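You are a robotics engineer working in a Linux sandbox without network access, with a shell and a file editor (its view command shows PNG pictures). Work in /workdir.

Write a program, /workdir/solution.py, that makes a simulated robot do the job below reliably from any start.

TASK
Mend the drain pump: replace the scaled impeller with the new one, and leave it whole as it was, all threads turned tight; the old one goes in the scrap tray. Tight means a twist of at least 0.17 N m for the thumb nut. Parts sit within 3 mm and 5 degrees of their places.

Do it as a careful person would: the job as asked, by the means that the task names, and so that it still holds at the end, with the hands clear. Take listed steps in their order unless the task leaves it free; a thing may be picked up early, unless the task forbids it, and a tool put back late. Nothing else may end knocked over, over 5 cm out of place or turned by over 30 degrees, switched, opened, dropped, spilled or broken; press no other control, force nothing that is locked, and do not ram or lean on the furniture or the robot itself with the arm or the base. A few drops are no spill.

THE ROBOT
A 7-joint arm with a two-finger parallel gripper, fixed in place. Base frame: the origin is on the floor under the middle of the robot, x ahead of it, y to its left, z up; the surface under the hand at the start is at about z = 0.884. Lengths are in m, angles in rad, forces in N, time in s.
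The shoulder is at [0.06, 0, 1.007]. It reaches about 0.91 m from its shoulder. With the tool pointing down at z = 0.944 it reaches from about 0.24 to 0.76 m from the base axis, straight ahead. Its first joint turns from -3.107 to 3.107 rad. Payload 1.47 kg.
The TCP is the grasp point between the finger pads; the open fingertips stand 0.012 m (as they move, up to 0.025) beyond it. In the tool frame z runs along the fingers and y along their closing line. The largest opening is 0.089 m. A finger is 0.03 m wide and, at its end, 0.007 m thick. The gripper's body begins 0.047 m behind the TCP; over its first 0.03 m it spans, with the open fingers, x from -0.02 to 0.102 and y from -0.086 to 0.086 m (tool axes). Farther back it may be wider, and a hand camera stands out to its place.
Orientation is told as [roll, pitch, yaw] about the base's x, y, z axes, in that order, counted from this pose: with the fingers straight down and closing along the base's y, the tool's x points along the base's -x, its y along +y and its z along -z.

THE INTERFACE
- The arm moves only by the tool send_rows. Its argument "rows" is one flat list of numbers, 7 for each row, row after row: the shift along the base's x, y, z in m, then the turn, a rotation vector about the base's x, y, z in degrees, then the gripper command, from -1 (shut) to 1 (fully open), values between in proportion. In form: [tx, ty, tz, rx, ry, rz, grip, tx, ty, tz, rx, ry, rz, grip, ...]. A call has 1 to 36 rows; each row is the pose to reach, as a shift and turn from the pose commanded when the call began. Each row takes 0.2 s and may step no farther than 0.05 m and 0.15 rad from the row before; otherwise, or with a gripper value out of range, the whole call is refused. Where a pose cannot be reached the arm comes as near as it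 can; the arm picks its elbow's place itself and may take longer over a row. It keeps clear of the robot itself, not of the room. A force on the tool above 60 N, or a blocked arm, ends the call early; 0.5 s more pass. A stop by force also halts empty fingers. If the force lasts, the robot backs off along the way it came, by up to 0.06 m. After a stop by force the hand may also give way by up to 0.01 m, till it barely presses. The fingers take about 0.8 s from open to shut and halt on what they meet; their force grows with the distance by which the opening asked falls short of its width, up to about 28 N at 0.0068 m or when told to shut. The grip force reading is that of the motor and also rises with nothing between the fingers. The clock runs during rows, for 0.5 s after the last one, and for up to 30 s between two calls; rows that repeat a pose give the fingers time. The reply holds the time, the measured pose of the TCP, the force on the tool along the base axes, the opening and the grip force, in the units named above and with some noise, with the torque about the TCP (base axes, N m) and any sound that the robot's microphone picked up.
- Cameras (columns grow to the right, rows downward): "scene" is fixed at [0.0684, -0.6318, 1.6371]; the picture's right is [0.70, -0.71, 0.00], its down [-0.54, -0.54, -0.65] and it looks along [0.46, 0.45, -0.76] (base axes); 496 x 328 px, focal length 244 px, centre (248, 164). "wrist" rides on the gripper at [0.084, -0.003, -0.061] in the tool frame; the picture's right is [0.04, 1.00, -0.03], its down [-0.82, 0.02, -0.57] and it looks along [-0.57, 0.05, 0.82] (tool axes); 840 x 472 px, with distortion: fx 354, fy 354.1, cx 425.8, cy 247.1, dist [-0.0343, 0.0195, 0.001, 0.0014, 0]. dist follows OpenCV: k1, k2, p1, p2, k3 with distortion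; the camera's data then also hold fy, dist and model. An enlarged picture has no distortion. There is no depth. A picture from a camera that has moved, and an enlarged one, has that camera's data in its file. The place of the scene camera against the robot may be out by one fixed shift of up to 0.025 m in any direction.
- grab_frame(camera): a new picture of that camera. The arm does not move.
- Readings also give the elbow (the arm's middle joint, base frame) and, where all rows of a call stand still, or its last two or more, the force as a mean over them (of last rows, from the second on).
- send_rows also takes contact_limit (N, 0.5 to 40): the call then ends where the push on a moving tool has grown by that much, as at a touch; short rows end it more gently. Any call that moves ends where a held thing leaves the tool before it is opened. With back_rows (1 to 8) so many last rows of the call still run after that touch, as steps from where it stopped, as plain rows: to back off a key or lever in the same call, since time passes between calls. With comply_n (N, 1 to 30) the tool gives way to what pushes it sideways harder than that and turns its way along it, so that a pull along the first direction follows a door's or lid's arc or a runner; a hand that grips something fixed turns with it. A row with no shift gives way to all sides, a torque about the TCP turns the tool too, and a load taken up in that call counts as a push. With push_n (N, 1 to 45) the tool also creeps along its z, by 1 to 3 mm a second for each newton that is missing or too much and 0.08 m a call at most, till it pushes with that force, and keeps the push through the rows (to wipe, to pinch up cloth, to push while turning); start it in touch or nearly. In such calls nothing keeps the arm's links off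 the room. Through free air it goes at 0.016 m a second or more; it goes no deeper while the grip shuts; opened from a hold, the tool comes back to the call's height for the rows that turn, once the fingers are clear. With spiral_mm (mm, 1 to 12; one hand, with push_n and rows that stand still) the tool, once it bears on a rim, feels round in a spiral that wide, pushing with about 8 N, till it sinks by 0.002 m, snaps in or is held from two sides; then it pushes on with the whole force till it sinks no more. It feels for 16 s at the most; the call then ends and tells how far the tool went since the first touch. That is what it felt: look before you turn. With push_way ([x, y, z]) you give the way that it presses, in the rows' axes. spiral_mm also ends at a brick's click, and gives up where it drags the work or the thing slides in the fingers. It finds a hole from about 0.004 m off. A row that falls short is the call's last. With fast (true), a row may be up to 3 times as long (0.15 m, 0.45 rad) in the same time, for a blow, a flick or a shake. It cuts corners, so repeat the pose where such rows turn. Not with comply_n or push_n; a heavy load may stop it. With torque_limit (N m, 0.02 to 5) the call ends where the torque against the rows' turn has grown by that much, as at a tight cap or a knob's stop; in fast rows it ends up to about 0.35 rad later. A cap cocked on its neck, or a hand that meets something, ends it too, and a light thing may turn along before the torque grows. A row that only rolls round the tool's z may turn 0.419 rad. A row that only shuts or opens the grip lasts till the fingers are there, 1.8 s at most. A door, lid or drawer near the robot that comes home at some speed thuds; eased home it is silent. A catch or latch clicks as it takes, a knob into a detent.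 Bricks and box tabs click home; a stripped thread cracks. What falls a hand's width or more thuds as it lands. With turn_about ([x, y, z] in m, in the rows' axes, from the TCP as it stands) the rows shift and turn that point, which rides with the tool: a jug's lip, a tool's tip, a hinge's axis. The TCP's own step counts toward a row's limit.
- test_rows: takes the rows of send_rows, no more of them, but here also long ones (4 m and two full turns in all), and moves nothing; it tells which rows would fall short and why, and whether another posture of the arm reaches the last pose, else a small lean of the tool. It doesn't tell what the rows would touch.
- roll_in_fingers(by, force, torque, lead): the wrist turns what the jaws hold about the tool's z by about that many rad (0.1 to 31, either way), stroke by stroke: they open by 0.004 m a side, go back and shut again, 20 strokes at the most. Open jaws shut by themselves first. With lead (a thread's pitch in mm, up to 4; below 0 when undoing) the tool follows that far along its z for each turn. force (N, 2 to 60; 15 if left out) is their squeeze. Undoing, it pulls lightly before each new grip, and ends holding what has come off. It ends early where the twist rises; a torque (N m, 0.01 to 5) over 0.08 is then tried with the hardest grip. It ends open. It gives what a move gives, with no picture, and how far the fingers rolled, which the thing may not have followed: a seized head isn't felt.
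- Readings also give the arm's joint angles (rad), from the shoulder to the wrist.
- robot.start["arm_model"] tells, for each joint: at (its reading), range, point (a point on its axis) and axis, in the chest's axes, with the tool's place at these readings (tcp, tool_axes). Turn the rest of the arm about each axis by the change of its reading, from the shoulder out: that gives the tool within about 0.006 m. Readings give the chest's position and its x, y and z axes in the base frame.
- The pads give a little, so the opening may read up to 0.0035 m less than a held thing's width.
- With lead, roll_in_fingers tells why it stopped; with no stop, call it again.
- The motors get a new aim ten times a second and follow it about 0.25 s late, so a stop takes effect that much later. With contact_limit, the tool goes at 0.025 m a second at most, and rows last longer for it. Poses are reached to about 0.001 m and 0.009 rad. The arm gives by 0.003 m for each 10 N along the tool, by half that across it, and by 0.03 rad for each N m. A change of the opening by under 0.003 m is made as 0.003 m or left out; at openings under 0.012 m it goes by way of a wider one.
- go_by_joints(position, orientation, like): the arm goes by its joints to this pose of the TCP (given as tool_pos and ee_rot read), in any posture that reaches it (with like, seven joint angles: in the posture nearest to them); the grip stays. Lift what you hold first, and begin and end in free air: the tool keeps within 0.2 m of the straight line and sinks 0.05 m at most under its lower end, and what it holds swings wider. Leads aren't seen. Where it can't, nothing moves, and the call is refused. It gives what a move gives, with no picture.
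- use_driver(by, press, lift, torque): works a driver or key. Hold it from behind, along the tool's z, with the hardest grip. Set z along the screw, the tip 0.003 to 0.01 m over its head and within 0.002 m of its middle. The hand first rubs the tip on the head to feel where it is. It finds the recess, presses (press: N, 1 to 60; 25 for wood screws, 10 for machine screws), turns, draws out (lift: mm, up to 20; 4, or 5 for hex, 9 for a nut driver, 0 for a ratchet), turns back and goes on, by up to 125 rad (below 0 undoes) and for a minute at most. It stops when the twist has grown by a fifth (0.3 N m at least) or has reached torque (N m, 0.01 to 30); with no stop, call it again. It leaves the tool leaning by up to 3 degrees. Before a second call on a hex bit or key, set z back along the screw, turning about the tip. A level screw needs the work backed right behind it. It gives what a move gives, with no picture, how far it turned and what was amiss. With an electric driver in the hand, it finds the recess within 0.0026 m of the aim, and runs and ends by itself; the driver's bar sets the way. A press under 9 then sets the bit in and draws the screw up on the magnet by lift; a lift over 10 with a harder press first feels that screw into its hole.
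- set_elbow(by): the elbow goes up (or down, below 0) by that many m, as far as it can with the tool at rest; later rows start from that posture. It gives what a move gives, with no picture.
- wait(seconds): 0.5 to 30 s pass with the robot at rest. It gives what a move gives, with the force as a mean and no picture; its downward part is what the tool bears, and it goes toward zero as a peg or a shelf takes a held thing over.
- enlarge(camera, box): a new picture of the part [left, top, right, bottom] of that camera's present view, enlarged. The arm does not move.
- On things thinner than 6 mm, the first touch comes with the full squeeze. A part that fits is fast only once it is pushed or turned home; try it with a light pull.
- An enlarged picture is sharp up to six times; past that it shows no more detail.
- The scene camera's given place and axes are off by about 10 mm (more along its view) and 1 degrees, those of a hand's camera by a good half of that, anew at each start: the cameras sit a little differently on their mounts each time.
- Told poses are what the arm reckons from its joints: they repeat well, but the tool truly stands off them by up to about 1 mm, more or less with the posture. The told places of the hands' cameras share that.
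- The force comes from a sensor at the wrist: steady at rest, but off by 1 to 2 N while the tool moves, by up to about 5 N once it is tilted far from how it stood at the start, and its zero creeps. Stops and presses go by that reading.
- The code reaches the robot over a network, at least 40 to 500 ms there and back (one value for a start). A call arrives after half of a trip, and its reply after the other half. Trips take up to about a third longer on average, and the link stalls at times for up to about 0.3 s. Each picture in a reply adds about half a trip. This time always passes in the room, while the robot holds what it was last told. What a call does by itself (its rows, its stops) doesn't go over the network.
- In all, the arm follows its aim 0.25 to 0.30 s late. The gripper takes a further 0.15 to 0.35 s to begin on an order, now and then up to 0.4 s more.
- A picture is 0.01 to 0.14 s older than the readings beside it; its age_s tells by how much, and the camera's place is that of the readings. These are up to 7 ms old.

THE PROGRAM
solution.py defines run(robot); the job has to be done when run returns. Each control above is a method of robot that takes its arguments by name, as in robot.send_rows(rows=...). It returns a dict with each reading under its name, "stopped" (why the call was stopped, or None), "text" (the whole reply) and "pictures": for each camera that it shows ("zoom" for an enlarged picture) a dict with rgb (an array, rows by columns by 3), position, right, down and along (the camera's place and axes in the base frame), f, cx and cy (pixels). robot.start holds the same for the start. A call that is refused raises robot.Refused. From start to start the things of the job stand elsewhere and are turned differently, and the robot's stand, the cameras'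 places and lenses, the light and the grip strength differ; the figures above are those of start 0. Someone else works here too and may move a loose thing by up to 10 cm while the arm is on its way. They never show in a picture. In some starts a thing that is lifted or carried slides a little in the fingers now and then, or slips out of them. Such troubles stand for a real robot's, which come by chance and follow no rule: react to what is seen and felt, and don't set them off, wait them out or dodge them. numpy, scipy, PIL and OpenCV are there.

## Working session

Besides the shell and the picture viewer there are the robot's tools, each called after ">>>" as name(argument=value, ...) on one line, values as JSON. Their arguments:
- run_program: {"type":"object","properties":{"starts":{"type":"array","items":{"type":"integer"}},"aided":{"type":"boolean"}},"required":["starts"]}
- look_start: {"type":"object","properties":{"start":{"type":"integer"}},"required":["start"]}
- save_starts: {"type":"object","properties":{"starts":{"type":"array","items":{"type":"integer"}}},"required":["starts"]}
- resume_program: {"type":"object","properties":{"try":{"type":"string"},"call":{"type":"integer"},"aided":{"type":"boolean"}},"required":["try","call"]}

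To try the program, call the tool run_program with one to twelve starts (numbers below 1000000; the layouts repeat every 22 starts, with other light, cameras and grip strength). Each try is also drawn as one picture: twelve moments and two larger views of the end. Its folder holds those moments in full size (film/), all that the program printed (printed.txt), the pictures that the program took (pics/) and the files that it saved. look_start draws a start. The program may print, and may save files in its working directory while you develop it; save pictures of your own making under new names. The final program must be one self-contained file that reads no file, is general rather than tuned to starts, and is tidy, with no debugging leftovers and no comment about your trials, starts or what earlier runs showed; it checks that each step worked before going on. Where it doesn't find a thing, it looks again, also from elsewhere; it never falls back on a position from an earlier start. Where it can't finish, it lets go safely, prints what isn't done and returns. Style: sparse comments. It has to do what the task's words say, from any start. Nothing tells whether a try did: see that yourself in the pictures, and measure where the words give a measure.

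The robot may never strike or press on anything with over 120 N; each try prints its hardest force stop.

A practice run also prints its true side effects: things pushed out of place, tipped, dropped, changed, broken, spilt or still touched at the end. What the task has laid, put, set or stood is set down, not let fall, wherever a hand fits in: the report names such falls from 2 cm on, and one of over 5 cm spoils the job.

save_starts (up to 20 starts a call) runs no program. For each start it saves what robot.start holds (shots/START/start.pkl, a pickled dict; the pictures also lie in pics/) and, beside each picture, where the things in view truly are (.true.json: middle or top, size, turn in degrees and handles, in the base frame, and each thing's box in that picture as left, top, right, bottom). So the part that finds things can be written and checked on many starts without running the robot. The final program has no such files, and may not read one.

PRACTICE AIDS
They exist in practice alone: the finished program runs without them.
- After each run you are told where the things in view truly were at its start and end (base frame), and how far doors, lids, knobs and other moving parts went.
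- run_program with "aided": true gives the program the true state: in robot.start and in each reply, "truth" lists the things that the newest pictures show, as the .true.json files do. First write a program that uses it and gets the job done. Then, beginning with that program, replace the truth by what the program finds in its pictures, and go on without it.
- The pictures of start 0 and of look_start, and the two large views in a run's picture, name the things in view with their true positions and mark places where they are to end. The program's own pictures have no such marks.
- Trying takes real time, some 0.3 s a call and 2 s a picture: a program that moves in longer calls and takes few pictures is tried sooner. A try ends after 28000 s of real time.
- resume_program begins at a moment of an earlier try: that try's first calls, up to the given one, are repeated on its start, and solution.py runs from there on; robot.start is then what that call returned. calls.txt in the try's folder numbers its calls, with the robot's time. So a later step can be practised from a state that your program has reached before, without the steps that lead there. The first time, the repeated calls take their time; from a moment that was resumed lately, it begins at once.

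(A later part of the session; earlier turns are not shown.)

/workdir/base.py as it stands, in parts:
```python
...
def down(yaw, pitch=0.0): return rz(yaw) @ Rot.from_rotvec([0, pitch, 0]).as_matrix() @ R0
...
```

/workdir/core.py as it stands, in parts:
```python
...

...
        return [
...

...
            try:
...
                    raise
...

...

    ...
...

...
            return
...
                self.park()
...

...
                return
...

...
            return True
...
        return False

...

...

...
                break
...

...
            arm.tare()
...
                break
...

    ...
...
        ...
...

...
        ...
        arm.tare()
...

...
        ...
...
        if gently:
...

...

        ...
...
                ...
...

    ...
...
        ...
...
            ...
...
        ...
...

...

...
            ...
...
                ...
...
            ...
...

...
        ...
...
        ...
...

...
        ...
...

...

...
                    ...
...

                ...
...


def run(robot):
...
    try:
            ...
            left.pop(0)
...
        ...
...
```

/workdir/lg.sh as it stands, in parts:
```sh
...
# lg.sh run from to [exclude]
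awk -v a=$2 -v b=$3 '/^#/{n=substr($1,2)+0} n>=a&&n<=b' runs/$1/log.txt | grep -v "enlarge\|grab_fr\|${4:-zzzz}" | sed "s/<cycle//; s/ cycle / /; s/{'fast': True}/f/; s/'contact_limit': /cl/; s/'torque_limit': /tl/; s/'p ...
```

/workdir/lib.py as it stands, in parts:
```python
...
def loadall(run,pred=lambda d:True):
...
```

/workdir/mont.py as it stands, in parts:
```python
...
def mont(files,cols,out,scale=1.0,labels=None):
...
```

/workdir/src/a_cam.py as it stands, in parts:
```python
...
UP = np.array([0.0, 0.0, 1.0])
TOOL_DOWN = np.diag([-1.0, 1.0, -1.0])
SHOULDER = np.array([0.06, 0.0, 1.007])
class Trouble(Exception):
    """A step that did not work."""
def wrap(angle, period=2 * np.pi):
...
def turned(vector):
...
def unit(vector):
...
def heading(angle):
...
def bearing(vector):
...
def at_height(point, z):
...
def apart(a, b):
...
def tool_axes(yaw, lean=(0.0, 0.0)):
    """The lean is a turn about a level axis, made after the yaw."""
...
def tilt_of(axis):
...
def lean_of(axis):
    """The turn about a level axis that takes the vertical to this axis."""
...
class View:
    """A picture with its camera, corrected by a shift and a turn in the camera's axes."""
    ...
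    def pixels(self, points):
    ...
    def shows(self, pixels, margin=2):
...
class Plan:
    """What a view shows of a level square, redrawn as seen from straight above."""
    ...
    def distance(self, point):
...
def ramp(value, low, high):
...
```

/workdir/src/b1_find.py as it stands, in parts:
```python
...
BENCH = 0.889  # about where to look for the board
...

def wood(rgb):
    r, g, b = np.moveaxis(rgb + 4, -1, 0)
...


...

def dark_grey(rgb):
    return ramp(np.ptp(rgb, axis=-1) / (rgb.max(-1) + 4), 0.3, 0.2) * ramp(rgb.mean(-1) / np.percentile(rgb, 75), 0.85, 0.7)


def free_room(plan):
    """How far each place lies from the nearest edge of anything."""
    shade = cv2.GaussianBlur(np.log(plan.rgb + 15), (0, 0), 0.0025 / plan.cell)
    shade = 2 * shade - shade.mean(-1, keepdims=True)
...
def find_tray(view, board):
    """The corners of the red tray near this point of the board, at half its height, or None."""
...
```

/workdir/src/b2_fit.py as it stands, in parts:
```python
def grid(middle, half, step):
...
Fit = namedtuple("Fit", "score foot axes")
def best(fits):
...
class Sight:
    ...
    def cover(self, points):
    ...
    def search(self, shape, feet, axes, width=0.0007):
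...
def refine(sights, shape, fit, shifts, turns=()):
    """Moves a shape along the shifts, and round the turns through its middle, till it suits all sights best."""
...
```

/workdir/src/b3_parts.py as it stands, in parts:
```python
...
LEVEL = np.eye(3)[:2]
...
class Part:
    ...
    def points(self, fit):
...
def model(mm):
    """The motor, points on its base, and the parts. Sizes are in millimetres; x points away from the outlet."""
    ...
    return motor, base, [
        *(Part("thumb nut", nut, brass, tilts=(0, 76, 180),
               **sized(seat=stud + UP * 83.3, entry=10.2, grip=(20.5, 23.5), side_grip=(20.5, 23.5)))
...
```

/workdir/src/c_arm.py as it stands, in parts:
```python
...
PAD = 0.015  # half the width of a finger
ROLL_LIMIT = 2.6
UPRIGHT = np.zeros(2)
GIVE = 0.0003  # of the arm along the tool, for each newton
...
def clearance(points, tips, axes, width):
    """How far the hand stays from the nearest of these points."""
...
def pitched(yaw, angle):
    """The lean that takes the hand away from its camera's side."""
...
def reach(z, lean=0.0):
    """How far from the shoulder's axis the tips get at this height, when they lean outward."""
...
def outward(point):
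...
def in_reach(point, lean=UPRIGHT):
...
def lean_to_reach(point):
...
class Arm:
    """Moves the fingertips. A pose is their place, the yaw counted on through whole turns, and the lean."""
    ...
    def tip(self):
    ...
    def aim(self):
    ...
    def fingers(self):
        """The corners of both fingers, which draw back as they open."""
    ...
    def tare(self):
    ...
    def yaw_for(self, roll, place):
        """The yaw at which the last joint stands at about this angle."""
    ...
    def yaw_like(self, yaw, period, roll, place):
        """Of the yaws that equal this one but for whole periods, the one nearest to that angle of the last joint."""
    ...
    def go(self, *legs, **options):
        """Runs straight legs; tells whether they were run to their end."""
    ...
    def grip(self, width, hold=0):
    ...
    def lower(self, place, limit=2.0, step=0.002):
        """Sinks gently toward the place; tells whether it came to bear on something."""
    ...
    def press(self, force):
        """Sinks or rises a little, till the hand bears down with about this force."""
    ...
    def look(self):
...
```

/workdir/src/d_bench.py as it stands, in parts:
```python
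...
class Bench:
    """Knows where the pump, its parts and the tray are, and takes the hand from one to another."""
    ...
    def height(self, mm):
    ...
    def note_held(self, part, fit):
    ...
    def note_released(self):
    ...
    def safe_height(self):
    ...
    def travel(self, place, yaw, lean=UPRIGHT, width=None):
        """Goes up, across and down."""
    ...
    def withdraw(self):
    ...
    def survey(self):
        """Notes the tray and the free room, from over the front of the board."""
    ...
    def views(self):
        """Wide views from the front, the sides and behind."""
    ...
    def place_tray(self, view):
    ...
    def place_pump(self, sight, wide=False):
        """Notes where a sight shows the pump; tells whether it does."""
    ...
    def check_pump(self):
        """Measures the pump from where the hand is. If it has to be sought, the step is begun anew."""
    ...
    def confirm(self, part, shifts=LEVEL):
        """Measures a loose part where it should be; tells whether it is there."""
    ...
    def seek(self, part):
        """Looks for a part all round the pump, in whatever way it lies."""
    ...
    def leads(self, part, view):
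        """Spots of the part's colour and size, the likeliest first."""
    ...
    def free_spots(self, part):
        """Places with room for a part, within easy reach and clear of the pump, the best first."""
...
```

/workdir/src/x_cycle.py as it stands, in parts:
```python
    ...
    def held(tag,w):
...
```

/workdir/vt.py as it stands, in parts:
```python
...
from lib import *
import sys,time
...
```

```bash
cd /workdir && cat > src/e_handle.py <<'E'


MARGIN = 0.012  # by which the fingers open wider than a part
STEEPEST = 1.15  # lean of the hand near the table, away from its camera
Grasp = namedtuple("Grasp", "offset yaw lean width")


def righting_lean(axis, yaw):
    """The lean that best stands up a part with this axis in the tool's frame, or None where no lean helps."""
    pitch = np.arctan2(axis[0], -axis[2]) % (2 * np.pi)
    if abs(axis[1]) < 0.3 and 0.4 < pitch < 3.6:
        return pitched(yaw, min(pitch, STEEPEST))
    lean = -lean_of(tool_axes(yaw) @ axis)
    return UPRIGHT if np.linalg.norm(lean) < 0.06 else lean if np.linalg.norm(lean) < 0.75 else None


class Handling:
    """Picks loose parts up and sets them down."""

    def __init__(self, bench):
        self.bench, self.arm = bench, bench.arm
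        self.gripped = 0.0

    def holding(self):
        return abs(self.arm.opening - self.gripped) < 0.0045

    def require_hold(self):
        if not self.holding():
            raise Trouble(f"the {self.bench.held.name} has left the fingers")

    def close_on(self, part, tips, width):
        """Sinks round a part from just over it and grips it."""
        arm = self.arm
        if arm.lower(tips, 3, 0.004):
            if arm.tip[2] > tips[2] + 0.0025:
                raise Trouble(f"the fingers do not get round the {part.name}")
            arm.go(dict(to=arm.aim + UP * (0.0004 + GIVE * arm.push)))
        self.gripped = width
        arm.grip(0, 2)
        if not self.holding():
            raise Trouble(f"the fingers have missed the {part.name}")

    def room_for(self, obstacles, floor, tips, yaw, lean, width):
        ground = grid(at_height(tips, floor), 0.2, 0.02)
        ground = ground[np.linalg.norm(ground - tips, axis=1) > 0.06]
        return clearance(np.concatenate([obstacles, ground]), tips, tool_axes(yaw, lean), width + MARGIN)

    def grasps(self, part):
        """The ways to take a loose part, with the tips' place counted from its foot."""
        arm, fit = self.arm, part.fit
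        axis, tilt = fit.axes[:, 2], tilt_of(fit.axes[:, 2])
        yaws = [arm.yaw_for(roll, fit.foot) for roll in np.arange(-2.5, 2.6, 0.25)]
        if tilt < 0.6:
            offset = axis * part.grip[0]
            if part.keyed:
                yaws = [bearing(fit.axes[:, 0]) + side * 2 * np.pi / 3 for side in (-1, 1)]
            leans = [lean_of(axis), lean_to_reach(fit.foot + offset + UP * 0.025),
                     pitched(bearing(fit.foot - self.bench.pump.foot), 0.35)]
            for yaw, lean in itertools.product(yaws, leans):
                axes = tool_axes(yaw, lean)
                if abs(axes[:, 1] @ axis) < 0.06:
                    yield Grasp(offset + UP * 0.7 * PAD * abs(axes[:, 0] @ axis), yaw, lean, part.grip[1])
            return
        if tilt < 2.9:
            yaws = [bearing(axis), bearing(axis) + np.pi]
        floor = part.points(fit)[:, 2].min() - fit.foot[2]
        for yaw, pitch in itertools.product(yaws, (0.0, -0.18, -0.36, 0.3)):
            across, _, along = tool_axes(yaw, pitched(yaw, pitch)).T
            offset = axis * part.side_grip[0] + 0.007 * across + 0.0045 * along
            if offset[2] - PAD * abs(across[2]) > floor + 0.001:
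                yield Grasp(offset, yaw, pitched(yaw, pitch), part.side_grip[1])
        if abs(tilt - np.pi / 2) < 0.4:
            for yaw, pitch in itertools.product(bearing(axis) + np.array([-0.5, 0.5]) * np.pi, (0.0, 0.2)):
                yield Grasp(fit.axes @ part.shape.middle - 0.003 * UP, yaw, pitched(yaw, pitch),
                            2 * part.shape.middle[2])

    def choose_grasp(self, part):
        fit, obstacles = part.fit, self.bench.obstacles(part)
        level = self.arm.yaw_for(0, fit.foot)

        def merit(grasp):
            tips, roll = fit.foot + grasp.offset, abs(wrap(grasp.yaw - level))
            room = self.room_for(obstacles, self.bench.board, tips, *grasp[1:])
            axis = tool_axes(grasp.yaw, grasp.lean).T @ fit.axes[:, 2]
            lean = righting_lean(axis, 0.0)
            left = 3.0 if lean is None else tilt_of(tool_axes(0.0, lean) @ axis) + 0.3 * np.linalg.norm(lean)
            beyond = apart(in_reach(tips + UP * 0.02, grasp.lean), tips)
            return (100 * min(room, 0.008) + 3 * min(room, 0.04) - 0.2 * left + 0.02 * roll
                    - 5 * (roll > 2.8) - 200 * beyond)

        grasp = max(self.grasps(part), key=merit)
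        return grasp._replace(yaw=level + wrap(grasp.yaw - level))

    def pick(self, part):
        """Lifts a loose part, however it lies."""
        bench, arm = self.bench, self.arm
        if part.lost:
            bench.seek(part)
        offset, yaw, lean, width = self.choose_grasp(part)
        over = part.points(part.fit)[:, 2].max()
        bench.travel(at_height(part.fit.foot + offset, over + 0.022), yaw, lean, width + MARGIN)
        if not bench.confirm(part):
            raise Trouble(f"the {part.name} is not where it was")
        tips = part.fit.foot + offset
        arm.go(dict(to=at_height(tips, over + 0.005), hold=1))
        part.lost = True
        self.close_on(part, tips, width)
        part.lost = False
        bench.note_held(part, part.fit)
        arm.go(dict(to=in_reach(tips + UP * 0.03, lean), step=0.008, hold=2))
        self.inspect()

    def inspect(self, radius=None):
        """Measures how the held part sits in the fingers. Gives the sight, with the part covered."""
        self.require_hold()
        bench, part = self.bench, self.bench.held
        fit, closing = bench.pose(part), self.arm.axes[:, 1]
        sight = bench.sight(fit.foot if radius else part.middle(fit), radius or min(part.shape.radius + 0.02, 0.066))
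        across = unit(np.cross(closing, part.middle(fit) - sight.view.eye))
        shifts = np.array([a * across + b * closing for a in range(-10, 11) for b in range(-2, 3)]) / 1000
        starts = []
        for pitch in np.arange(-0.48, 0.5, 0.08):
            spin = turned(pitch * closing)
            starts.append(sight.search(part.shape, self.arm.tip + spin @ (fit.foot - self.arm.tip) + shifts,
                                       spin @ fit.axes))
        found = refine([sight], part.shape, best(starts), np.eye(3), [closing] + [fit.axes[:, 2]] * part.keyed)
        bench.note_held(part, found if found.score > 0.25 else fit._replace(score=0.25))
        sight.cover(part.points(bench.pose(part)))
        return sight

    def landing(self, place, yaw, lean):
        """Where the tips are when the held part, or else a finger, touches down with the part over the place."""
        part, hold, axes = self.bench.held, self.bench.hold, tool_axes(yaw, lean)
        lowest = min((part.points(hold) @ axes.T)[:, 2].min(), -PAD * abs(axes[2, 0]))
        return place - at_height(axes @ part.middle(hold), lowest)

    def release(self):
        arm = self.arm
        arm.press(0)
        self.bench.note_released()
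        arm.grip(self.gripped + MARGIN)
        arm.go(dict(to=in_reach(arm.aim + UP * 0.035, arm.pose[4:]), step=0.012, hold=1))

    def set_down(self, place, yaw, lean):
        bench, arm, part = self.bench, self.arm, self.bench.held
        tips = self.landing(place, yaw, lean)
        bench.travel(tips + UP * 0.014, yaw, lean)
        self.require_hold()
        touched = arm.lower(tips - UP * 0.018)
        self.require_hold()
        if not touched or arm.tip[2] > tips[2] + 0.01:
            bench.room = np.minimum(bench.room, bench.plan.distance(place))
            raise Trouble(f"the {part.name} finds no footing")
        self.release()
        if tilt_of(part.fit.axes[:, 2]) < 0.5:
            part.fit = Fit(0.6, at_height(part.fit.foot, part.points(part.fit)[:, 2].min()),
                           turned(UP * bearing(part.fit.axes[:, 0])))
        if np.linalg.norm(lean) > 0.5:
            bench.travel(at_height(place, bench.safe_height()), yaw)
        bench.confirm(part, np.eye(3))

    def park(self):
        """Stands the held part on a free spot, or turns it over as far as the hand can."""
        bench, arm, part = self.bench, self.arm, self.bench.held
        axis, obstacles = bench.hold.axes[:, 2], bench.obstacles(part)
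        lean = righting_lean(axis, 0.0)
        if lean is None:
            # Laid with its top to one side, it can be taken the right way round next time.
            rolls = [wrap(bearing(TOOL_DOWN @ axis) + np.pi / 2, np.pi)]
        elif np.linalg.norm(lean) > 0.3 or part.keyed:
            rolls = [1.05, -1.05]
        else:
            rolls = [2.5, -2.5, 1.5, -1.5]
        choices = []
        for rank, spot in enumerate(bench.free_spots(part)):
            for roll in rolls:
                yaw = arm.yaw_for(roll, spot)
                pose = yaw, UPRIGHT if lean is None else righting_lean(axis, yaw)
                room = self.room_for(obstacles, bench.board, self.landing(spot, *pose), *pose, self.gripped)
                choices.append((min(room, 0.025) - 0.001 * rank - 0.0002 * abs(roll - arm.roll), spot, *pose))
        if not choices:
            raise Trouble(f"there is no room for the {part.name}")
        self.set_down(*max(choices, key=lambda choice: choice[0])[1:])

    def square(self):
        """Whether the held part stands straight in the fingers, near its proper place."""
        part, hold = self.bench.held, self.bench.hold
        return (hold.score > 0.25 and tilt_of(-hold.axes[:, 2]) < 0.065
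                and np.linalg.norm(hold.foot - UP * part.grip[0]) < 0.004)

    def fetch(self, part):
        """Takes a loose part squarely, standing it up first if need be."""
        for _ in range(6):
            self.pick(part)
            if self.square():
                return
            self.park()
        raise Trouble(f"the {part.name} cannot be taken squarely")

    def let_go(self):
        """Frees the hand after a mishap, and raises it."""
        bench, arm = self.bench, self.arm
        if bench.held and self.holding():
            self.park()
        elif bench.held:
            bench.note_released()
        elif arm.width < arm.opening - 0.004:
            arm.grip(arm.opening + 0.008)
        arm.go(dict(to=in_reach(at_height(arm.aim, max(arm.aim[2], bench.safe_height())), arm.pose[4:]), step=0.015))
E
cat > src/f_job.py <<'E'


NUT_GAP = 0.0315  # opening that clears a nut
TIGHT, TIGHT_ENOUGH = 0.28, 0.21  # N m


class Repair(Handling):
    """The steps of the job. Each can be begun anew after a mishap."""

    def steps(self):
        bench = self.bench
        return [
            ("find the new impeller", bench.seek, bench.new),
            *((f"take off the {part.name}", self.remove, part) for part in (*bench.nuts, bench.housing, bench.cap)),
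            ("put the scaled impeller in the scrap tray", self.scrap, bench.old),
            *((f"fit the {part.name}", self.refit, part) for part in (bench.new, bench.cap, bench.housing)),
            *(("screw on the thumb nut", self.screw_on, nut) for nut in bench.nuts),
            ("turn the thumb nuts tight", self.tighten, bench.nuts),
            ("put the pump back in its place", self.put_back, bench.home)]

    def attempt(self, step, thing):
        for tries_left in reversed(range(8)):
            try:
                self.let_go()
                self.bench.survey()
                return step(thing)
            except (Trouble, self.arm.robot.Refused) as trouble:
                if not tries_left:
                    raise
                print(f"Trying again: {trouble}")

    def over_shaft(self, width):
        """Looks at the pump from over its middle, with the fingers clear of the studs."""
        bench = self.bench
        bench.travel(at_height(bench.pump.foot, bench.height(122)), self.shaft_yaw(), width=width)
        bench.check_pump()

    def shaft_yaw(self):
        return self.arm.yaw_like(bearing(self.bench.pump.axes[:, 0]), 2 * np.pi / 3, 1.05, self.bench.pump.foot)

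    def slide_pump(self, goal):
        """Slides the pump over the board by its outlet."""
        bench, arm = self.bench, self.arm
        self.over_shaft(0.04)
        pump, handle = bench.pump, np.array([-54, 0, 52]) * bench.mm
        tips, turn = pump.foot + pump.axes @ handle, bearing(pump.axes.T @ goal.axes[:, 0])
        yaw = arm.yaw_like(bearing(-pump.axes[:, 0]), 2 * np.pi, 0, tips)
        bench.travel(at_height(tips, bench.height(85)), yaw)
        if arm.lower(tips, 4, 0.005) or arm.grip(0, 2) < 0.012:
            raise Trouble("the fingers have missed the outlet")
        way = [dict(to=pump.foot + share * (goal.foot - pump.foot) + turned(UP * share * turn) @ pump.axes @ handle
                    + UP * 0.0012, yaw=yaw + share * turn, step=0.004, turn=0.05) for share in np.linspace(0, 1, 7)]
        arm.go(*way, contact_limit=12)
        arm.go(dict(to=arm.tip, hold=2))
        arm.grip(0.04)
        shift = at_height(arm.tip - way[-1]["to"], 0)
        bench.pump = goal._replace(foot=goal.foot + shift)
        self.over_shaft(0.04)

    def draw_near(self):
        """Slides the pump toward the robot if the upright hand does not reach over all its nuts."""
        bench = self.bench
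        far = max((bench.seat(nut) for nut in bench.nuts), key=lambda seat: apart(seat, SHOULDER))
        beyond = apart(far, SHOULDER) - reach(bench.height(124))
        if beyond < 0:
            return
        goal = bench.pump._replace(foot=bench.pump.foot - outward(far) * (beyond + 0.008))
        for part in bench.parts:
            if not part.seated and part is not bench.old and apart(part.fit.foot, goal.foot) < 0.115:
                bench.room = np.minimum(bench.room, bench.plan.distance(goal.foot) - 0.11)
                self.pick(part)
                self.park()
        self.slide_pump(goal)

    def put_back(self, home):
        for _ in range(3):
            pump = self.bench.pump
            if apart(pump.foot, home.foot) < 0.012 and abs(bearing(pump.axes.T @ home.axes[:, 0])) < 0.15:
                return
            self.slide_pump(home)
        raise Trouble("the pump does not slide back")

    def draw_off(self, part, rise):
        """Lifts a gripped part a little; tells whether it came without the pump, and sinks again if not."""
        arm, start = self.arm, self.arm.aim
        arm.go(dict(to=start + UP * rise, step=0.001, hold=3))
        if not self.holding():
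            raise Trouble(f"the fingers have slid off the {part.name}")
        if -arm.push < part.weight:
            return True
        arm.go(dict(to=start, step=0.002, hold=1))
        return False

    def pry_cap(self):
        """Levers up a cap that holds more than the motor weighs, with a finger resting on a stud."""
        bench, arm = self.bench, self.arm
        arm.grip(bench.cap.grip[1] + MARGIN)
        self.over_shaft(arm.width)
        yaw, pivot = self.shaft_yaw() + 0.35, at_height(bench.pump.foot, bench.height(79))

        def leaning(angle, up=0.0):
            lean = pitched(yaw, angle)
            return dict(to=pivot + UP * up + 0.007 * tool_axes(yaw, lean)[:, 2], yaw=yaw, lean=lean, hold=2)

        arm.go(leaning(0.55, 0.035), leaning(0.55, 0.02))
        arm.go(dict(leaning(0.55), step=0.003), contact_limit=3)
        arm.grip(0, 2)
        for angle in np.arange(0.57, 1.0, 0.02):
            arm.go(leaning(angle))
            if "pop" in arm.reading["text"] or np.linalg.norm(arm.force) > 25:
                break
        arm.grip(bench.cap.grip[1] + MARGIN)
        arm.go(dict(to=arm.aim + UP * 0.03, step=0.01))

    def take_off(self, part):
        """Lifts the housing, the cap or the impeller off the motor."""
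        bench, arm = self.bench, self.arm
        for _ in range(3):
            self.over_shaft(part.grip[1] + MARGIN)
            tips = bench.seat(part) + UP * part.grip[0]
            arm.go(dict(to=bench.seat(part) + 2 * part.shape.middle + UP * 0.008, yaw=self.shaft_yaw(), hold=2))
            arm.tare()
            self.close_on(part, tips, part.grip[1])
            if self.draw_off(part, 0.008):
                return self.lift_clear(part, 0.008)
            if part is not bench.cap:
                break
            self.pry_cap()
        raise Trouble(f"the {part.name} does not come off")

    def lift_clear(self, part, risen):
        bench, arm = self.bench, self.arm
        bench.note_held(part, bench.pump._replace(foot=bench.seat(part) + UP * risen))
        arm.go(dict(to=arm.aim + UP * max(part.entry + 0.003 - risen, 0), step=0.004),
               dict(to=in_reach(arm.aim + UP * (part.entry + 0.015 - risen)), step=0.008, hold=2))
        bench.place_pump(self.inspect(0.066 if part.keyed else 0.045))

    def over_nut(self, nut, yaw):
        """Looks at the pump from over a nut. Gives the place of the tips for spinning it, just over the inlet."""
        bench = self.bench
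        bench.travel(at_height(bench.seat(nut), bench.height(122)), yaw, width=NUT_GAP)
        bench.check_pump()
        return at_height(bench.seat(nut), bench.height(104) + 0.0016)

    def wrench(self, nut, way, enough, force=13):
        """Turns a nut in small steps, pressing the pump onto the board so that it stays. Gives the twists felt."""
        bench, arm = self.bench, self.arm
        yaw = arm.yaw_like(bearing(bench.seat(nut) - bench.pump.foot), np.pi, 0, bench.seat(nut)) - way * 0.45
        tips = at_height(self.over_nut(nut, yaw), bench.height(101.5))
        arm.go(dict(to=tips + UP * 0.014, hold=2))
        arm.tare()
        self.close_on(nut, tips, nut.grip[1])
        arm.press(force)
        twists, turn, strained = [], 0.0, 0.0
        while turn < 0.88 and strained < 0.36 and not enough(twists):
            step = 0.05 if max(twists[-3:], default=1) > 0.15 else 0.12
            arm.go(dict(yaw=arm.yaw + way * step))
            twists.append(-way * arm.twist)
            turn, strained = turn + step, strained + step * (twists[-1] > 0.17)
        arm.press(0)
        arm.grip(NUT_GAP)
        return twists

    def spin(self, nut, tips, way, gently=False):
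        """One long stroke on a free-running nut; tells whether it met no resistance."""
        arm = self.arm
        yaw = arm.yaw_for(way * ROLL_LIMIT, tips)
        arm.go(dict(width=NUT_GAP, hold=1), dict(to=tips), dict(yaw=yaw), fast=True)
        arm.tare()
        self.gripped = nut.grip[1]
        arm.grip(0)
        if not self.holding():
            raise Trouble("the fingers have missed the thumb nut")
        if gently:
            return arm.go(dict(to=tips + UP * way * 0.0004, yaw=yaw + way * 4.3, turn=0.12), torque_limit=0.1)
        return arm.go(dict(to=tips + UP * way * 0.0005, yaw=yaw + way * 2 * ROLL_LIMIT), fast=True, torque_limit=0.13)

    def unscrew(self, nut):
        def loose(twists):
            return len(twists) >= 4 and max(twists[-4:]) < 0.1

        self.draw_near()
        if not any(loose(self.wrench(nut, 1, loose)) for _ in range(8)):
            raise Trouble("the thumb nut does not come loose")
        tips = at_height(self.bench.seat(nut), self.bench.height(104) + 0.0016)
        for stroke in range(14):
            if not self.spin(nut, tips, 1):
                self.arm.grip(NUT_GAP)
                tips = self.over_nut(nut, self.arm.yaw)
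            elif stroke >= 3 and self.draw_off(nut, 0.003):
                return self.lift_clear(nut, 0.006)
        raise Trouble("the thumb nut does not come off")

    def take(self, part):
        if not part.seated:
            self.pick(part)
        elif part in self.bench.nuts:
            self.unscrew(part)
        else:
            self.take_off(part)

    def remove(self, part):
        self.take(part)
        self.park()
        if part.lost:
            self.bench.seek(part)

    def scrap(self, part):
        bench, arm = self.bench, self.arm
        if bench.tray is None and not any(bench.place_tray(view) for view in bench.views()):
            raise Trouble("the scrap tray is not to be seen")
        self.take(part)
        middle = bench.tray.mean(0)
        yaw = max((arm.yaw_for(roll, middle) for roll in (-2.5, 2.5)),
                  key=lambda yaw: heading(yaw) @ (bench.pump.foot - middle))
        bench.travel(at_height(middle, bench.safe_height()), yaw)
        if not bench.place_tray(arm.look()):
            bench.tray = None
            raise Trouble("the scrap tray is not where it was")
        middle = at_height(bench.tray.mean(0), bench.board + 0.004)
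        place = middle - 0.008 * outward(middle)
        self.set_down(place, yaw, lean_to_reach(place + UP * 0.04))
        bench.travel(at_height(middle, bench.safe_height()), yaw)
        bench.place_tray(arm.look())
        if part.lost:
            bench.seek(part)
        if apart(part.middle(part.fit), bench.tray.mean(0)) > 0.045:
            raise Trouble("the scaled impeller lies beside the tray")

    def line_up(self, goal):
        """Brings the foot of the held part to this point, and turns a keyed one like the motor."""
        bench, arm, part = self.bench, self.arm, self.bench.held
        for gain in (1.0, 0.8, 0.6, 0.6):
            fit = bench.pose(part)
            turn = bearing(fit.axes.T @ bench.pump.axes[:, 0]) * part.keyed
            if gain < 1 and apart(goal, fit.foot) < 0.0004 and abs(turn) < 0.01:
                break
            arm.go(dict(to=arm.aim + gain * (goal - fit.foot), yaw=arm.yaw + gain * turn, step=0.006, hold=2))

    def insert(self, part, play):
        """Fetches a part and slips it over its pin, till it is within the play of its seat."""
        bench, arm = self.bench, self.arm
        self.fetch(part)
        seat = bench.seat(part)
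        yaw = arm.yaw_for(-ROLL_LIMIT, seat) if part in bench.nuts else self.shaft_yaw()
        if part.keyed:
            turn = bearing(bench.pose(part).axes.T @ bench.pump.axes[:, 0])
            yaw = arm.yaw_like(arm.yaw + turn, 2 * np.pi, 0, seat)
        bench.travel(seat + UP * (part.entry + 0.012 + bench.hold.foot[2]), yaw)
        for nudge in ((0, 0), (0, 0), (1, 0), (-1, 0), (0, 1), (0, -1)):
            sight = self.inspect(0.066 if part.keyed else 0.042)
            if not self.square():
                raise Trouble(f"the {part.name} has shifted in the fingers")
            if not bench.place_pump(sight):
                self.park()
                self.over_shaft(0.06)
                raise Trouble("the pump was not where it had been")
            seat = bench.seat(part)
            self.line_up(seat + UP * (part.entry + 0.002) + arm.axes[:, :2] @ nudge * 0.0011)
            arm.tare()
            home = arm.aim + UP * (seat - bench.pose(part).foot)[2]
            arm.lower(home - UP * 0.002, 4 if part.keyed else 2)
            self.require_hold()
            if bench.pose(part).foot[2] - seat[2] < play:
                return
            arm.go(dict(to=in_reach(home + UP * (part.entry + 0.008)), step=0.004, hold=2))
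        raise Trouble(f"the {part.name} does not go on")

    def refit(self, part):
        bench, arm = self.bench, self.arm
        if part.seated:
            self.remove(part)
        self.insert(part, 0.0055)
        arm.press(part.push)
        arm.go(dict(hold=3))
        proud = bench.pose(part).foot[2] - bench.seat(part)[2]
        self.release()
        part.seated, part.lost = True, False
        sight = bench.sight(part.middle(bench.pose(part)), 0.055)
        if not bench.place_pump(sight) or proud > 0.0025:
            raise Trouble(f"the {part.name} is not home")
        start = sight.search(part.shape, grid(bench.seat(part), 0.006, 0.001), bench.pump.axes)
        fit = refine([sight], part.shape, start, LEVEL)
        if fit.score < 0.24 or apart(fit.foot, bench.seat(part)) > 0.0016:
            raise Trouble(f"the {part.name} does not sit right")

    def screw_on(self, nut):
        bench, arm = self.bench, self.arm
        self.draw_near()
        free_strokes = 0
        if not nut.seated:
            self.insert(nut, 0.007)
            axis = at_height(bench.pose(nut).foot, max(arm.aim[2], bench.height(104) + 0.0012))
            offset = at_height(arm.tip - axis, 0)
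            arm.go(*(dict(to=axis + turned(UP * turn) @ offset, yaw=arm.yaw + turn)
                     for turn in np.linspace(0, -2 * ROLL_LIMIT, 8)), fast=True, torque_limit=0.13)
            self.require_hold()
            bench.note_released()
            nut.seated, nut.lost, free_strokes = True, False, 3
            arm.grip(NUT_GAP)
        tips = self.over_nut(nut, arm.yaw)
        stops = 0
        for stroke in range(16):
            if not self.spin(nut, tips, -1, gently=stroke >= free_strokes):
                stops += 1
                if stops > 1 or arm.twist > 0.08:
                    arm.grip(NUT_GAP)
                    return
        self.remove(nut)
        raise Trouble("the thumb nut does not take the thread")

    def tighten(self, nuts):
        """Goes round the nuts till none gives any more, since the plate settles as they are drawn down."""
        def tight(twists):
            return sum(twist > TIGHT for twist in twists) >= 2 or max(twists, default=0) > TIGHT + 0.05

        def strokes_needed(nut):
            peaks = []
            while len(peaks) < 24:
                twists = self.wrench(nut, -1, tight, 13 if max(peaks, default=0) < 0.17 else 18)
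                peaks.append(max(twists))
                if tight(twists) or (len(peaks) >= 3 and min(peaks[-3:]) > TIGHT_ENOUGH):
                    return sum(peak < TIGHT_ENOUGH for peak in peaks)
            raise Trouble("a thumb nut does not get tight")

        for lap in range(5):
            if not sum(strokes_needed(nut) for nut in nuts) and lap:
                return self.over_shaft(0.06)
        raise Trouble("the thumb nuts do not stay tight")


def run(robot):
    repair, left = None, [("find the pump and replace its impeller",)]
    try:
        repair = Repair(Bench(Arm(robot)))
        left = repair.steps()
        while left:
            repair.attempt(*left[0][1:])
            left.pop(0)
        print("The pump is mended.")
    except (Trouble, robot.Refused) as trouble:
        print(f"Giving up: {trouble}. Not done: {'; '.join(step[0] for step in left)}.")
    for _ in range(3 if repair else 0):
        try:
            repair.let_go()
            return repair.bench.withdraw()
        except (Trouble, robot.Refused) as trouble:
            print(f"The hand is not clear yet: {trouble}")
E
cat > src/dbg.py <<'E'


import pickle as _pk, time as _tm, sys as _sys, traceback as _tb
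np.set_printoptions(precision=4, suppress=True, linewidth=200)
_log = open('log.txt', 'w', buffering=1)
def dbg(*a): print(*a, file=_log)
def _f(fit): return '%.2f [%.1f %.1f %.1f] y%.1f t%.1f' % (fit.score, *fit.foot * 1e3, np.degrees(bearing(fit.axes[:, 0])), np.degrees(tilt_of(fit.axes[:, 2])))
def _state(b):
    if b is None or not hasattr(b, 'home'): return None
    return dict(mm=b.mm, board=b.board, pump=tuple(b.pump), home=tuple(b.home), tray=b.tray, held=b.parts.index(b.held) if b.held else None, hold=b.hold and tuple(b.hold), parts=[(p.seated, p.lost, p.fit and tuple(p.fit)) for p in b.parts])
class Spy:
    def __init__(s, r):
        s.r = r; s.start = r.start; s.Refused = r.Refused; s.n = 0; s.truth = r.start.get('truth'); s.arm = None; s.bench = None
    def __getattr__(s, name):
        def call(**kw):
            f = _sys._getframe(1); names = []
            while f and f.f_code.co_name not in ('run', 'attempt'):
                me = f.f_locals.get('self')
                if isinstance(me, Bench): s.bench = me
                if isinstance(me, Arm): s.arm = me
                if f.f_code.co_name not in ('go', '_send', 'look', 'look_at', 'sight', 'wrapped') and not f.f_code.co_name.startswith('<'): names.append(f.f_code.co_name)
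                f = f.f_back
            try: r = getattr(s.r, name)(**kw)
            except s.Refused as e:
                dbg('REFUSED', name, e); raise
            s.n += 1; who = '<'.join(names[:2])
            if r.get('pictures'):
                s.truth = r.get('truth'); pic = list(r['pictures'].values())[0]
                small = dict(pic, rgb=cv2.imencode('.png', pic['rgb'])[1])
                _pk.dump(dict(pic=small, truth=s.truth, tag=who, tip=s.arm.tip, axes=s.arm.axes, corr=s.arm.correction, opening=s.arm.opening, reading={k: v for k, v in s.arm.reading.items() if k not in ('pictures', 'truth')}, info=_state(s.bench)), open('v%04d.pkl' % s.n, 'wb'))
                dbg('#%d' % s.n, name, who)
            else:
                o = {k: v for k, v in kw.items() if k not in ('rows', 'like', 'position', 'orientation')}
                extra = [l[:110] for l in r['text'].split('\n') if not l.startswith(('t:', 'tool_pos', 'ee_rot', 'wrist_f', 'mean f', 'ft_t', 'opening', 'grip_f', 'joint', 'elbow', 'chest'))]
                dbg('#%d t%.0f' % (s.n, r['t']), who, '' if name == 'send_rows' else name, o or '', 'p %.1f %.1f %.1f' % tuple(np.array(r['tool_pos']) * 1e3 - [0, 0, 24.4]), 'r %.3f %.3f %.2f' % tuple(r['ee_rot']),
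                    ('M' if 'mean force' in r else 'F') + ' %.1f %.1f %.1f' % tuple(r.get('mean force', r['wrist_force'])), 'Tz %.2f' % r['ft_torque'][2], 'o %.1f g%.0f' % (r['opening'] * 1e3, r['grip_force']), 'q %.1f %.2f' % (r['joint angles'][2], r['joint angles'][6]), *extra)
            return r
        return call
    def tr(s, *names):
        dbg('   TRUTH', *['%s %s y%d t%d;' % (t['name'], t['centre'], t['yaw'], t['tilt']) for t in s.truth or [] if t['name'] in names])
def _wrap(cls, name, after=None, before=None):
    plain = getattr(cls, name)
    def wrapped(self, *a, **k):
        if before: before(self, *a)
        out = plain(self, *a, **k)
        if after: after(self, out, *a)
        return out
    setattr(cls, name, wrapped)
_wrap(Trouble, '__init__', lambda s, o, m: dbg('=TROUBLE', m))
_wrap(Bench, '__init__', lambda s, o, a: dbg('=BENCH', round(s.mm * 1e3, 4), round(s.board, 4), a.correction, _f(s.pump)))
_wrap(Bench, 'place_pump', lambda s, o, *a: dbg('=PUMP', o, _f(s.pump._replace(foot=s.pump.foot - s.home.foot, axes=s.home.axes.T @ s.pump.axes))))
_wrap(Bench, 'confirm', lambda s, o, p, *a: dbg('=CONFIRM', p.name[:9], o, _f(p.fit), 'floor %.1f' % ((p.fit.foot[2] - s.board) * 1e3)))
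_wrap(Bench, 'glimpse', lambda s, o, p, *a: dbg('=GLIMPSE', p.name[:9], _f(o[1][0])))
_wrap(Bench, 'cross_check', lambda s, o, p, *a: dbg('=CROSS', p.name[:9], _f(o)))
_wrap(Bench, 'place_tray', lambda s, o, *a: o or dbg('=TRAY missed'))
_wrap(Handling, 'inspect', lambda s, o, *a: dbg('=HOLD', s.bench.held.name[:9], _f(s.bench.hold)))
_wrap(Handling, 'choose_grasp', lambda s, o, p: dbg('=GRASP', o.offset, 'roll %.2f' % (s.arm.yaw_for(0, p.fit.foot) - o.yaw), o.lean, round(float(o.width), 4)))
_wrap(Handling, 'release', None, lambda s: dbg('=RELEASE', s.bench.held.name[:9], 'from seat', ((s.bench.pose(s.bench.held).foot - s.bench.seat(s.bench.held)) * 1e3).round(1), 'push %.1f' % s.arm.push))
_wrap(Repair, 'insert', lambda s, o, p, *a: dbg('=INSERTED', p.name[:9], ((s.bench.pose(p).foot - s.bench.seat(p)) * 1e3).round(1)))
_wrap(Repair, 'line_up', lambda s, o, g: dbg('=LINED', ((s.bench.pose(s.bench.held).foot - g) * 1e3).round(1)))
_wrap(Repair, 'wrench', lambda s, o, n, way, *a: dbg('=WRENCH', s.bench.nuts.index(n), way, *['%d' % round(t * 100) for t in o]))
_wrap(Repair, 'attempt', None, lambda s, step, thing: dbg('=STEP', step.__name__, getattr(thing, 'name', '')))
_run = run
def run(robot):
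    try: _run(Spy(robot))
    except Exception: dbg('=CRASH', _tb.format_exc()); raise
E
cat > build.sh <<'E'
#!/bin/bash
cat src/a_cam.py src/b1_find.py src/b2_fit.py src/b3_parts.py src/c_arm.py src/d_bench.py src/e_handle.py src/f_job.py > core.py
cat core.py "$@" > solution.py; python -m py_compile solution.py && wc -l core.py
E
chmod +x build.sh; ./build.sh src/dbg.py
python - <<'E'
s=open('/workdir/vt.py').read()
s="from core import *\n"+s[s.index('from lib'):]
open('/workdir/vt.py','w').write(s)
E
cat > t_v.py <<'E'
from vt import *
class A: pass
ims=[]
for st in (0,1,3,9,10,14,17,20):
    D=loadall(f'009_start{st}',lambda d:'dist' in d['pic'] or d['tag']=='held nut'); last=[d for d in D if d['info']][-1]; i=last['info']
    b=Bench.__new__(Bench); b.held=None; b.mm=i['s']/1e3; b.board=i['z0']; b.motor,b.base,b.parts=model(b.mm); *b.nuts,b.housing,b.cap,b.old,b.new=b.parts
    b.pump=Fit(1,at_height(i['c'],b.board),turned(UP*i['py'])); R={}
    for d in D:
        if 'dist' not in d['pic']: continue
        v=View(d['pic'],last['corr']); T=lambda n:[np.array(t['centre']) for t in d['truth'] if t['name']==n]
        if d['tag']=='over':
            c=find_tray(v,b.pump.foot); R['tray']=[None if c is None else round(apart(c.mean(0),T('scrap tray')[0])*1e3)]
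        for p,n in ((b.new,'new impeller'),(b.old,'scaled impeller'),(b.cap,'shaft cap'),(b.nuts[0],'thumb nut'),(b.housing,'clamp plate')):
            for t in T(n):
                if n=='clamp plate': t=t-UP*0.014-0.007*b.pump.axes[:,0]*0
                if apart(t,b.pump.foot)<0.07 or not v.shows(v.pixels(t),25): continue
                p.fit=Fit(1,t+[0.07,0.07,0],np.eye(3)); L=b.leads(p,v)[:-1]; e=[apart(l,t) for l in L]
                R.setdefault(n[:5],[]).append('%d:%d'%(np.argmin(e),min(e)*1e3) if e and min(e)<0.025 else 'x')
    print(st,'; '.join(k+' '+' '.join(map(str,x)) for k,x in R.items()))
E
python t_v.py
```

```text
1506 core.pyTraceback (most recent call last):
  File "/workdir/t_v.py", line 5, in <module>
    D=loadall(f'009_start{st}',lambda d:'dist' in d['pic'] or d['tag']=='held nut'); last=[d for d in D if d['info']][-1]; i=last['info']
                                                                                          ~~~~~~~~~~~~~~~~~~~~~~~~~~~^^^^
IndexError: list index out of range
```

```bash
cd /workdir && wc -l src/[a-f]*_*.py && sed -i "s/lambda d:'dist' in d\['pic'\] or d\['tag'\]=='held nut'); last=/lambda d:'dist' in d['pic'] or d['tag'] in('held nut','outlet'))\n    if len(D)<2 or not any(d['info'] for d in D): continue\n    last=/" t_v.py && python t_v.py
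```

```text
  139 src/a_cam.py
  139 src/b1_find.py
  135 src/b2_fit.py
   72 src/b3_parts.py
  209 src/c_arm.py
  255 src/d_bench.py
  209 src/e_handle.py
  348 src/f_job.py
 1506 total
9 tray 3; new i 0:4 0:3 0:3 x; thumb x x 0:11 x x 0:3 x x 0:1 0:1 0:2 x; shaft 0:2; clamp 1:7 x; scale 0:14 0:10Traceback (most recent call last):
  File "/workdir/t_v.py", line 14, in <module>
    c=find_tray(v,b.pump.foot); R['tray']=[None if c is None else round(apart(c.mean(0),T('scrap tray')[0])*1e3)]
                                                                                        ~~~~~~~~~~~~~~~^^^
IndexError: list index out of range
```

```bash
cd /workdir && cp t_v.py t_leads.py && sed -i "s/T('scrap tray')\[0\])/(T('scrap tray') or [0*UP])[0])/" t_leads.py && python t_leads.py; cat > t_v.py <<'E'
from vt import *
ims=[]
for st in (9,17,20):
    d=loadall(f'009_start{st}',lambda d:'dist' in d['pic'] and d['tag']=='before cap')[0];i=d['info']
    p=Plan(View(d['pic'],d['corr']),at_height(i['c']-0.07*outward(i['c']),i['z0']+0.009),0.24,0.0015)
    ims+=[p.rgb[...,::-1].astype(np.uint8)]+[cv2.cvtColor((g(p.rgb)*p.seen*255).astype(np.uint8),cv2.COLOR_GRAY2BGR) for g in (brass,speckled,dark_grey,red)]
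mont(ims,5,'view/a.png',0.9)
E
python t_v.py
```

```text
9 tray 3; new i 0:4 0:3 0:3 x; thumb x x 0:11 x x 0:3 x x 0:1 0:1 0:2 x; shaft 0:2; clamp 1:7 x; scale 0:14 0:10
10 tray 717; new i 0:3 0:5 0:2; thumb 0:3 1:12 0:1 x x; scale x; shaft x; clamp x
14 tray 748; new i 0:2 0:2 0:2; thumb x x x x
17 tray 5; new i 0:1 0:2 0:3; scale 0:8 0:8 x; thumb 0:3 1:1 0:3 1:1 x x x 0:4 1:4 0:2; shaft 0:3; clamp 0:6
20 tray 6; new i 0:2 0:4 0:2; thumb x x x x 1:11 x 1:7 x 3:2; shaft 0:4; clamp x 0:7
```

View /workdir/view/a.png

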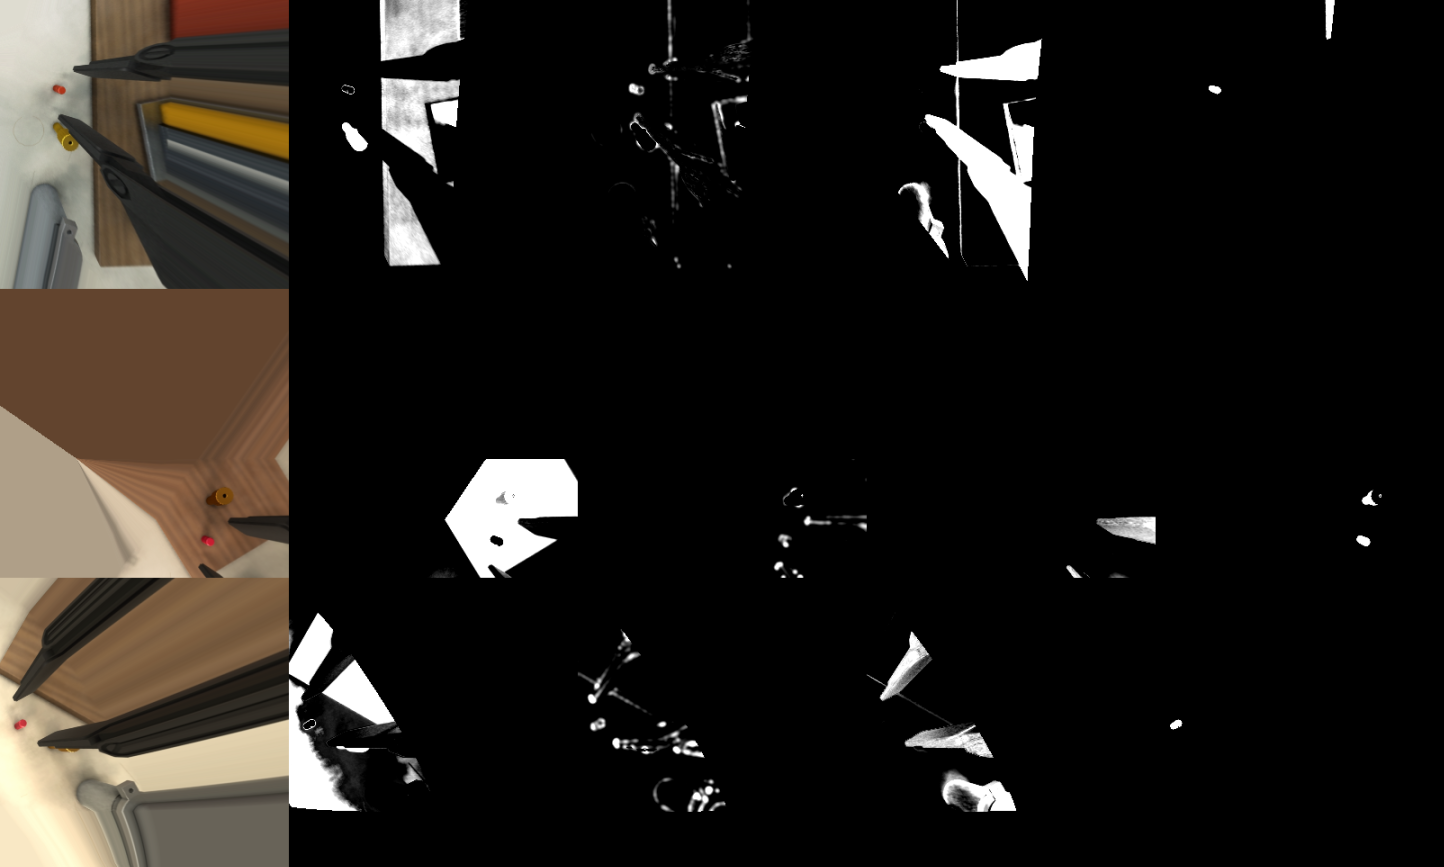

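```bash
cd /workdir && python - <<'E'
s=open('src/b1_find.py').read()
a=s.index('def dark_grey'); b=s.index('def free_room')
s=s[:a]+'''def dark_grey(rgb):
    rgb = (rgb + 4) / np.percentile(rgb, 85, axis=(0, 1))
    r, g, b = np.moveaxis(rgb, -1, 0)
    return ramp(b / r, 0.8, 0.9) * ramp(b / r, 1.7, 1.5) * ramp(g, 0.15, 0.25) * ramp(g, 0.85, 0.7)


'''+s[b:]
s=s.replace('''def wood(rgb):''','''def golden(rgb):
    r, g, b = np.moveaxis(rgb + 4, -1, 0)
    return ramp(b / g, 0.55, 0.4) * ramp(g / r, 0.42, 0.52) * ramp(g / r, 1.3, 1.15)


def wood(rgb):''')
open('src/b1_find.py','w').write(s)
E
sed -i 's/nut, brass, tilts/nut, golden, tilts/' src/b3_parts.py; ./build.sh src/dbg.py; python t_leads.py
cat > ev.sh <<'E'
#!/bin/bash
# ev.sh run [from to] [pattern]: event lines with call numbers
awk -v a=${2:-0} -v b=${3:-99999} '/^#/{n=substr($1,2)+0} /^=|^REF/&&n>=a&&n<=b{print n, substr($0,2)}' runs/$1/log.txt | grep -E "${4:-.}" | sed 's/  */ /g' | cut -c1-${W:-130}
E
chmod +x ev.sh
```

```text
1513 core.py
9 tray 3; new i 0:4 0:3 0:3 x; thumb 0:2 0:2 0:12 x 0:23 0:3 0:8 0:9 0:1 0:1 0:2 x; shaft 0:2; clamp 1:9 x; scale 0:14 0:10
10 tray 717; new i 0:3 0:5 0:2; thumb 0:8 0:2 2:1 4:2 1:7; scale x; shaft x; clamp x
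14 tray 748; new i 0:2 0:2 0:2; thumb 2:5 0:18 4:4 0:11
17 tray 5; new i 0:1 0:2 0:3; scale 0:8 0:8 x; thumb 0:3 1:1 0:3 1:1 0:14 x 0:12 0:5 1:3 0:4; shaft 0:3; clamp 0:9
20 tray 6; new i 0:2 0:4 0:2; thumb x 0:12 0:3 0:5 1:2 0:1 1:5 0:5 0:5; shaft 0:4; clamp x 0:8
```

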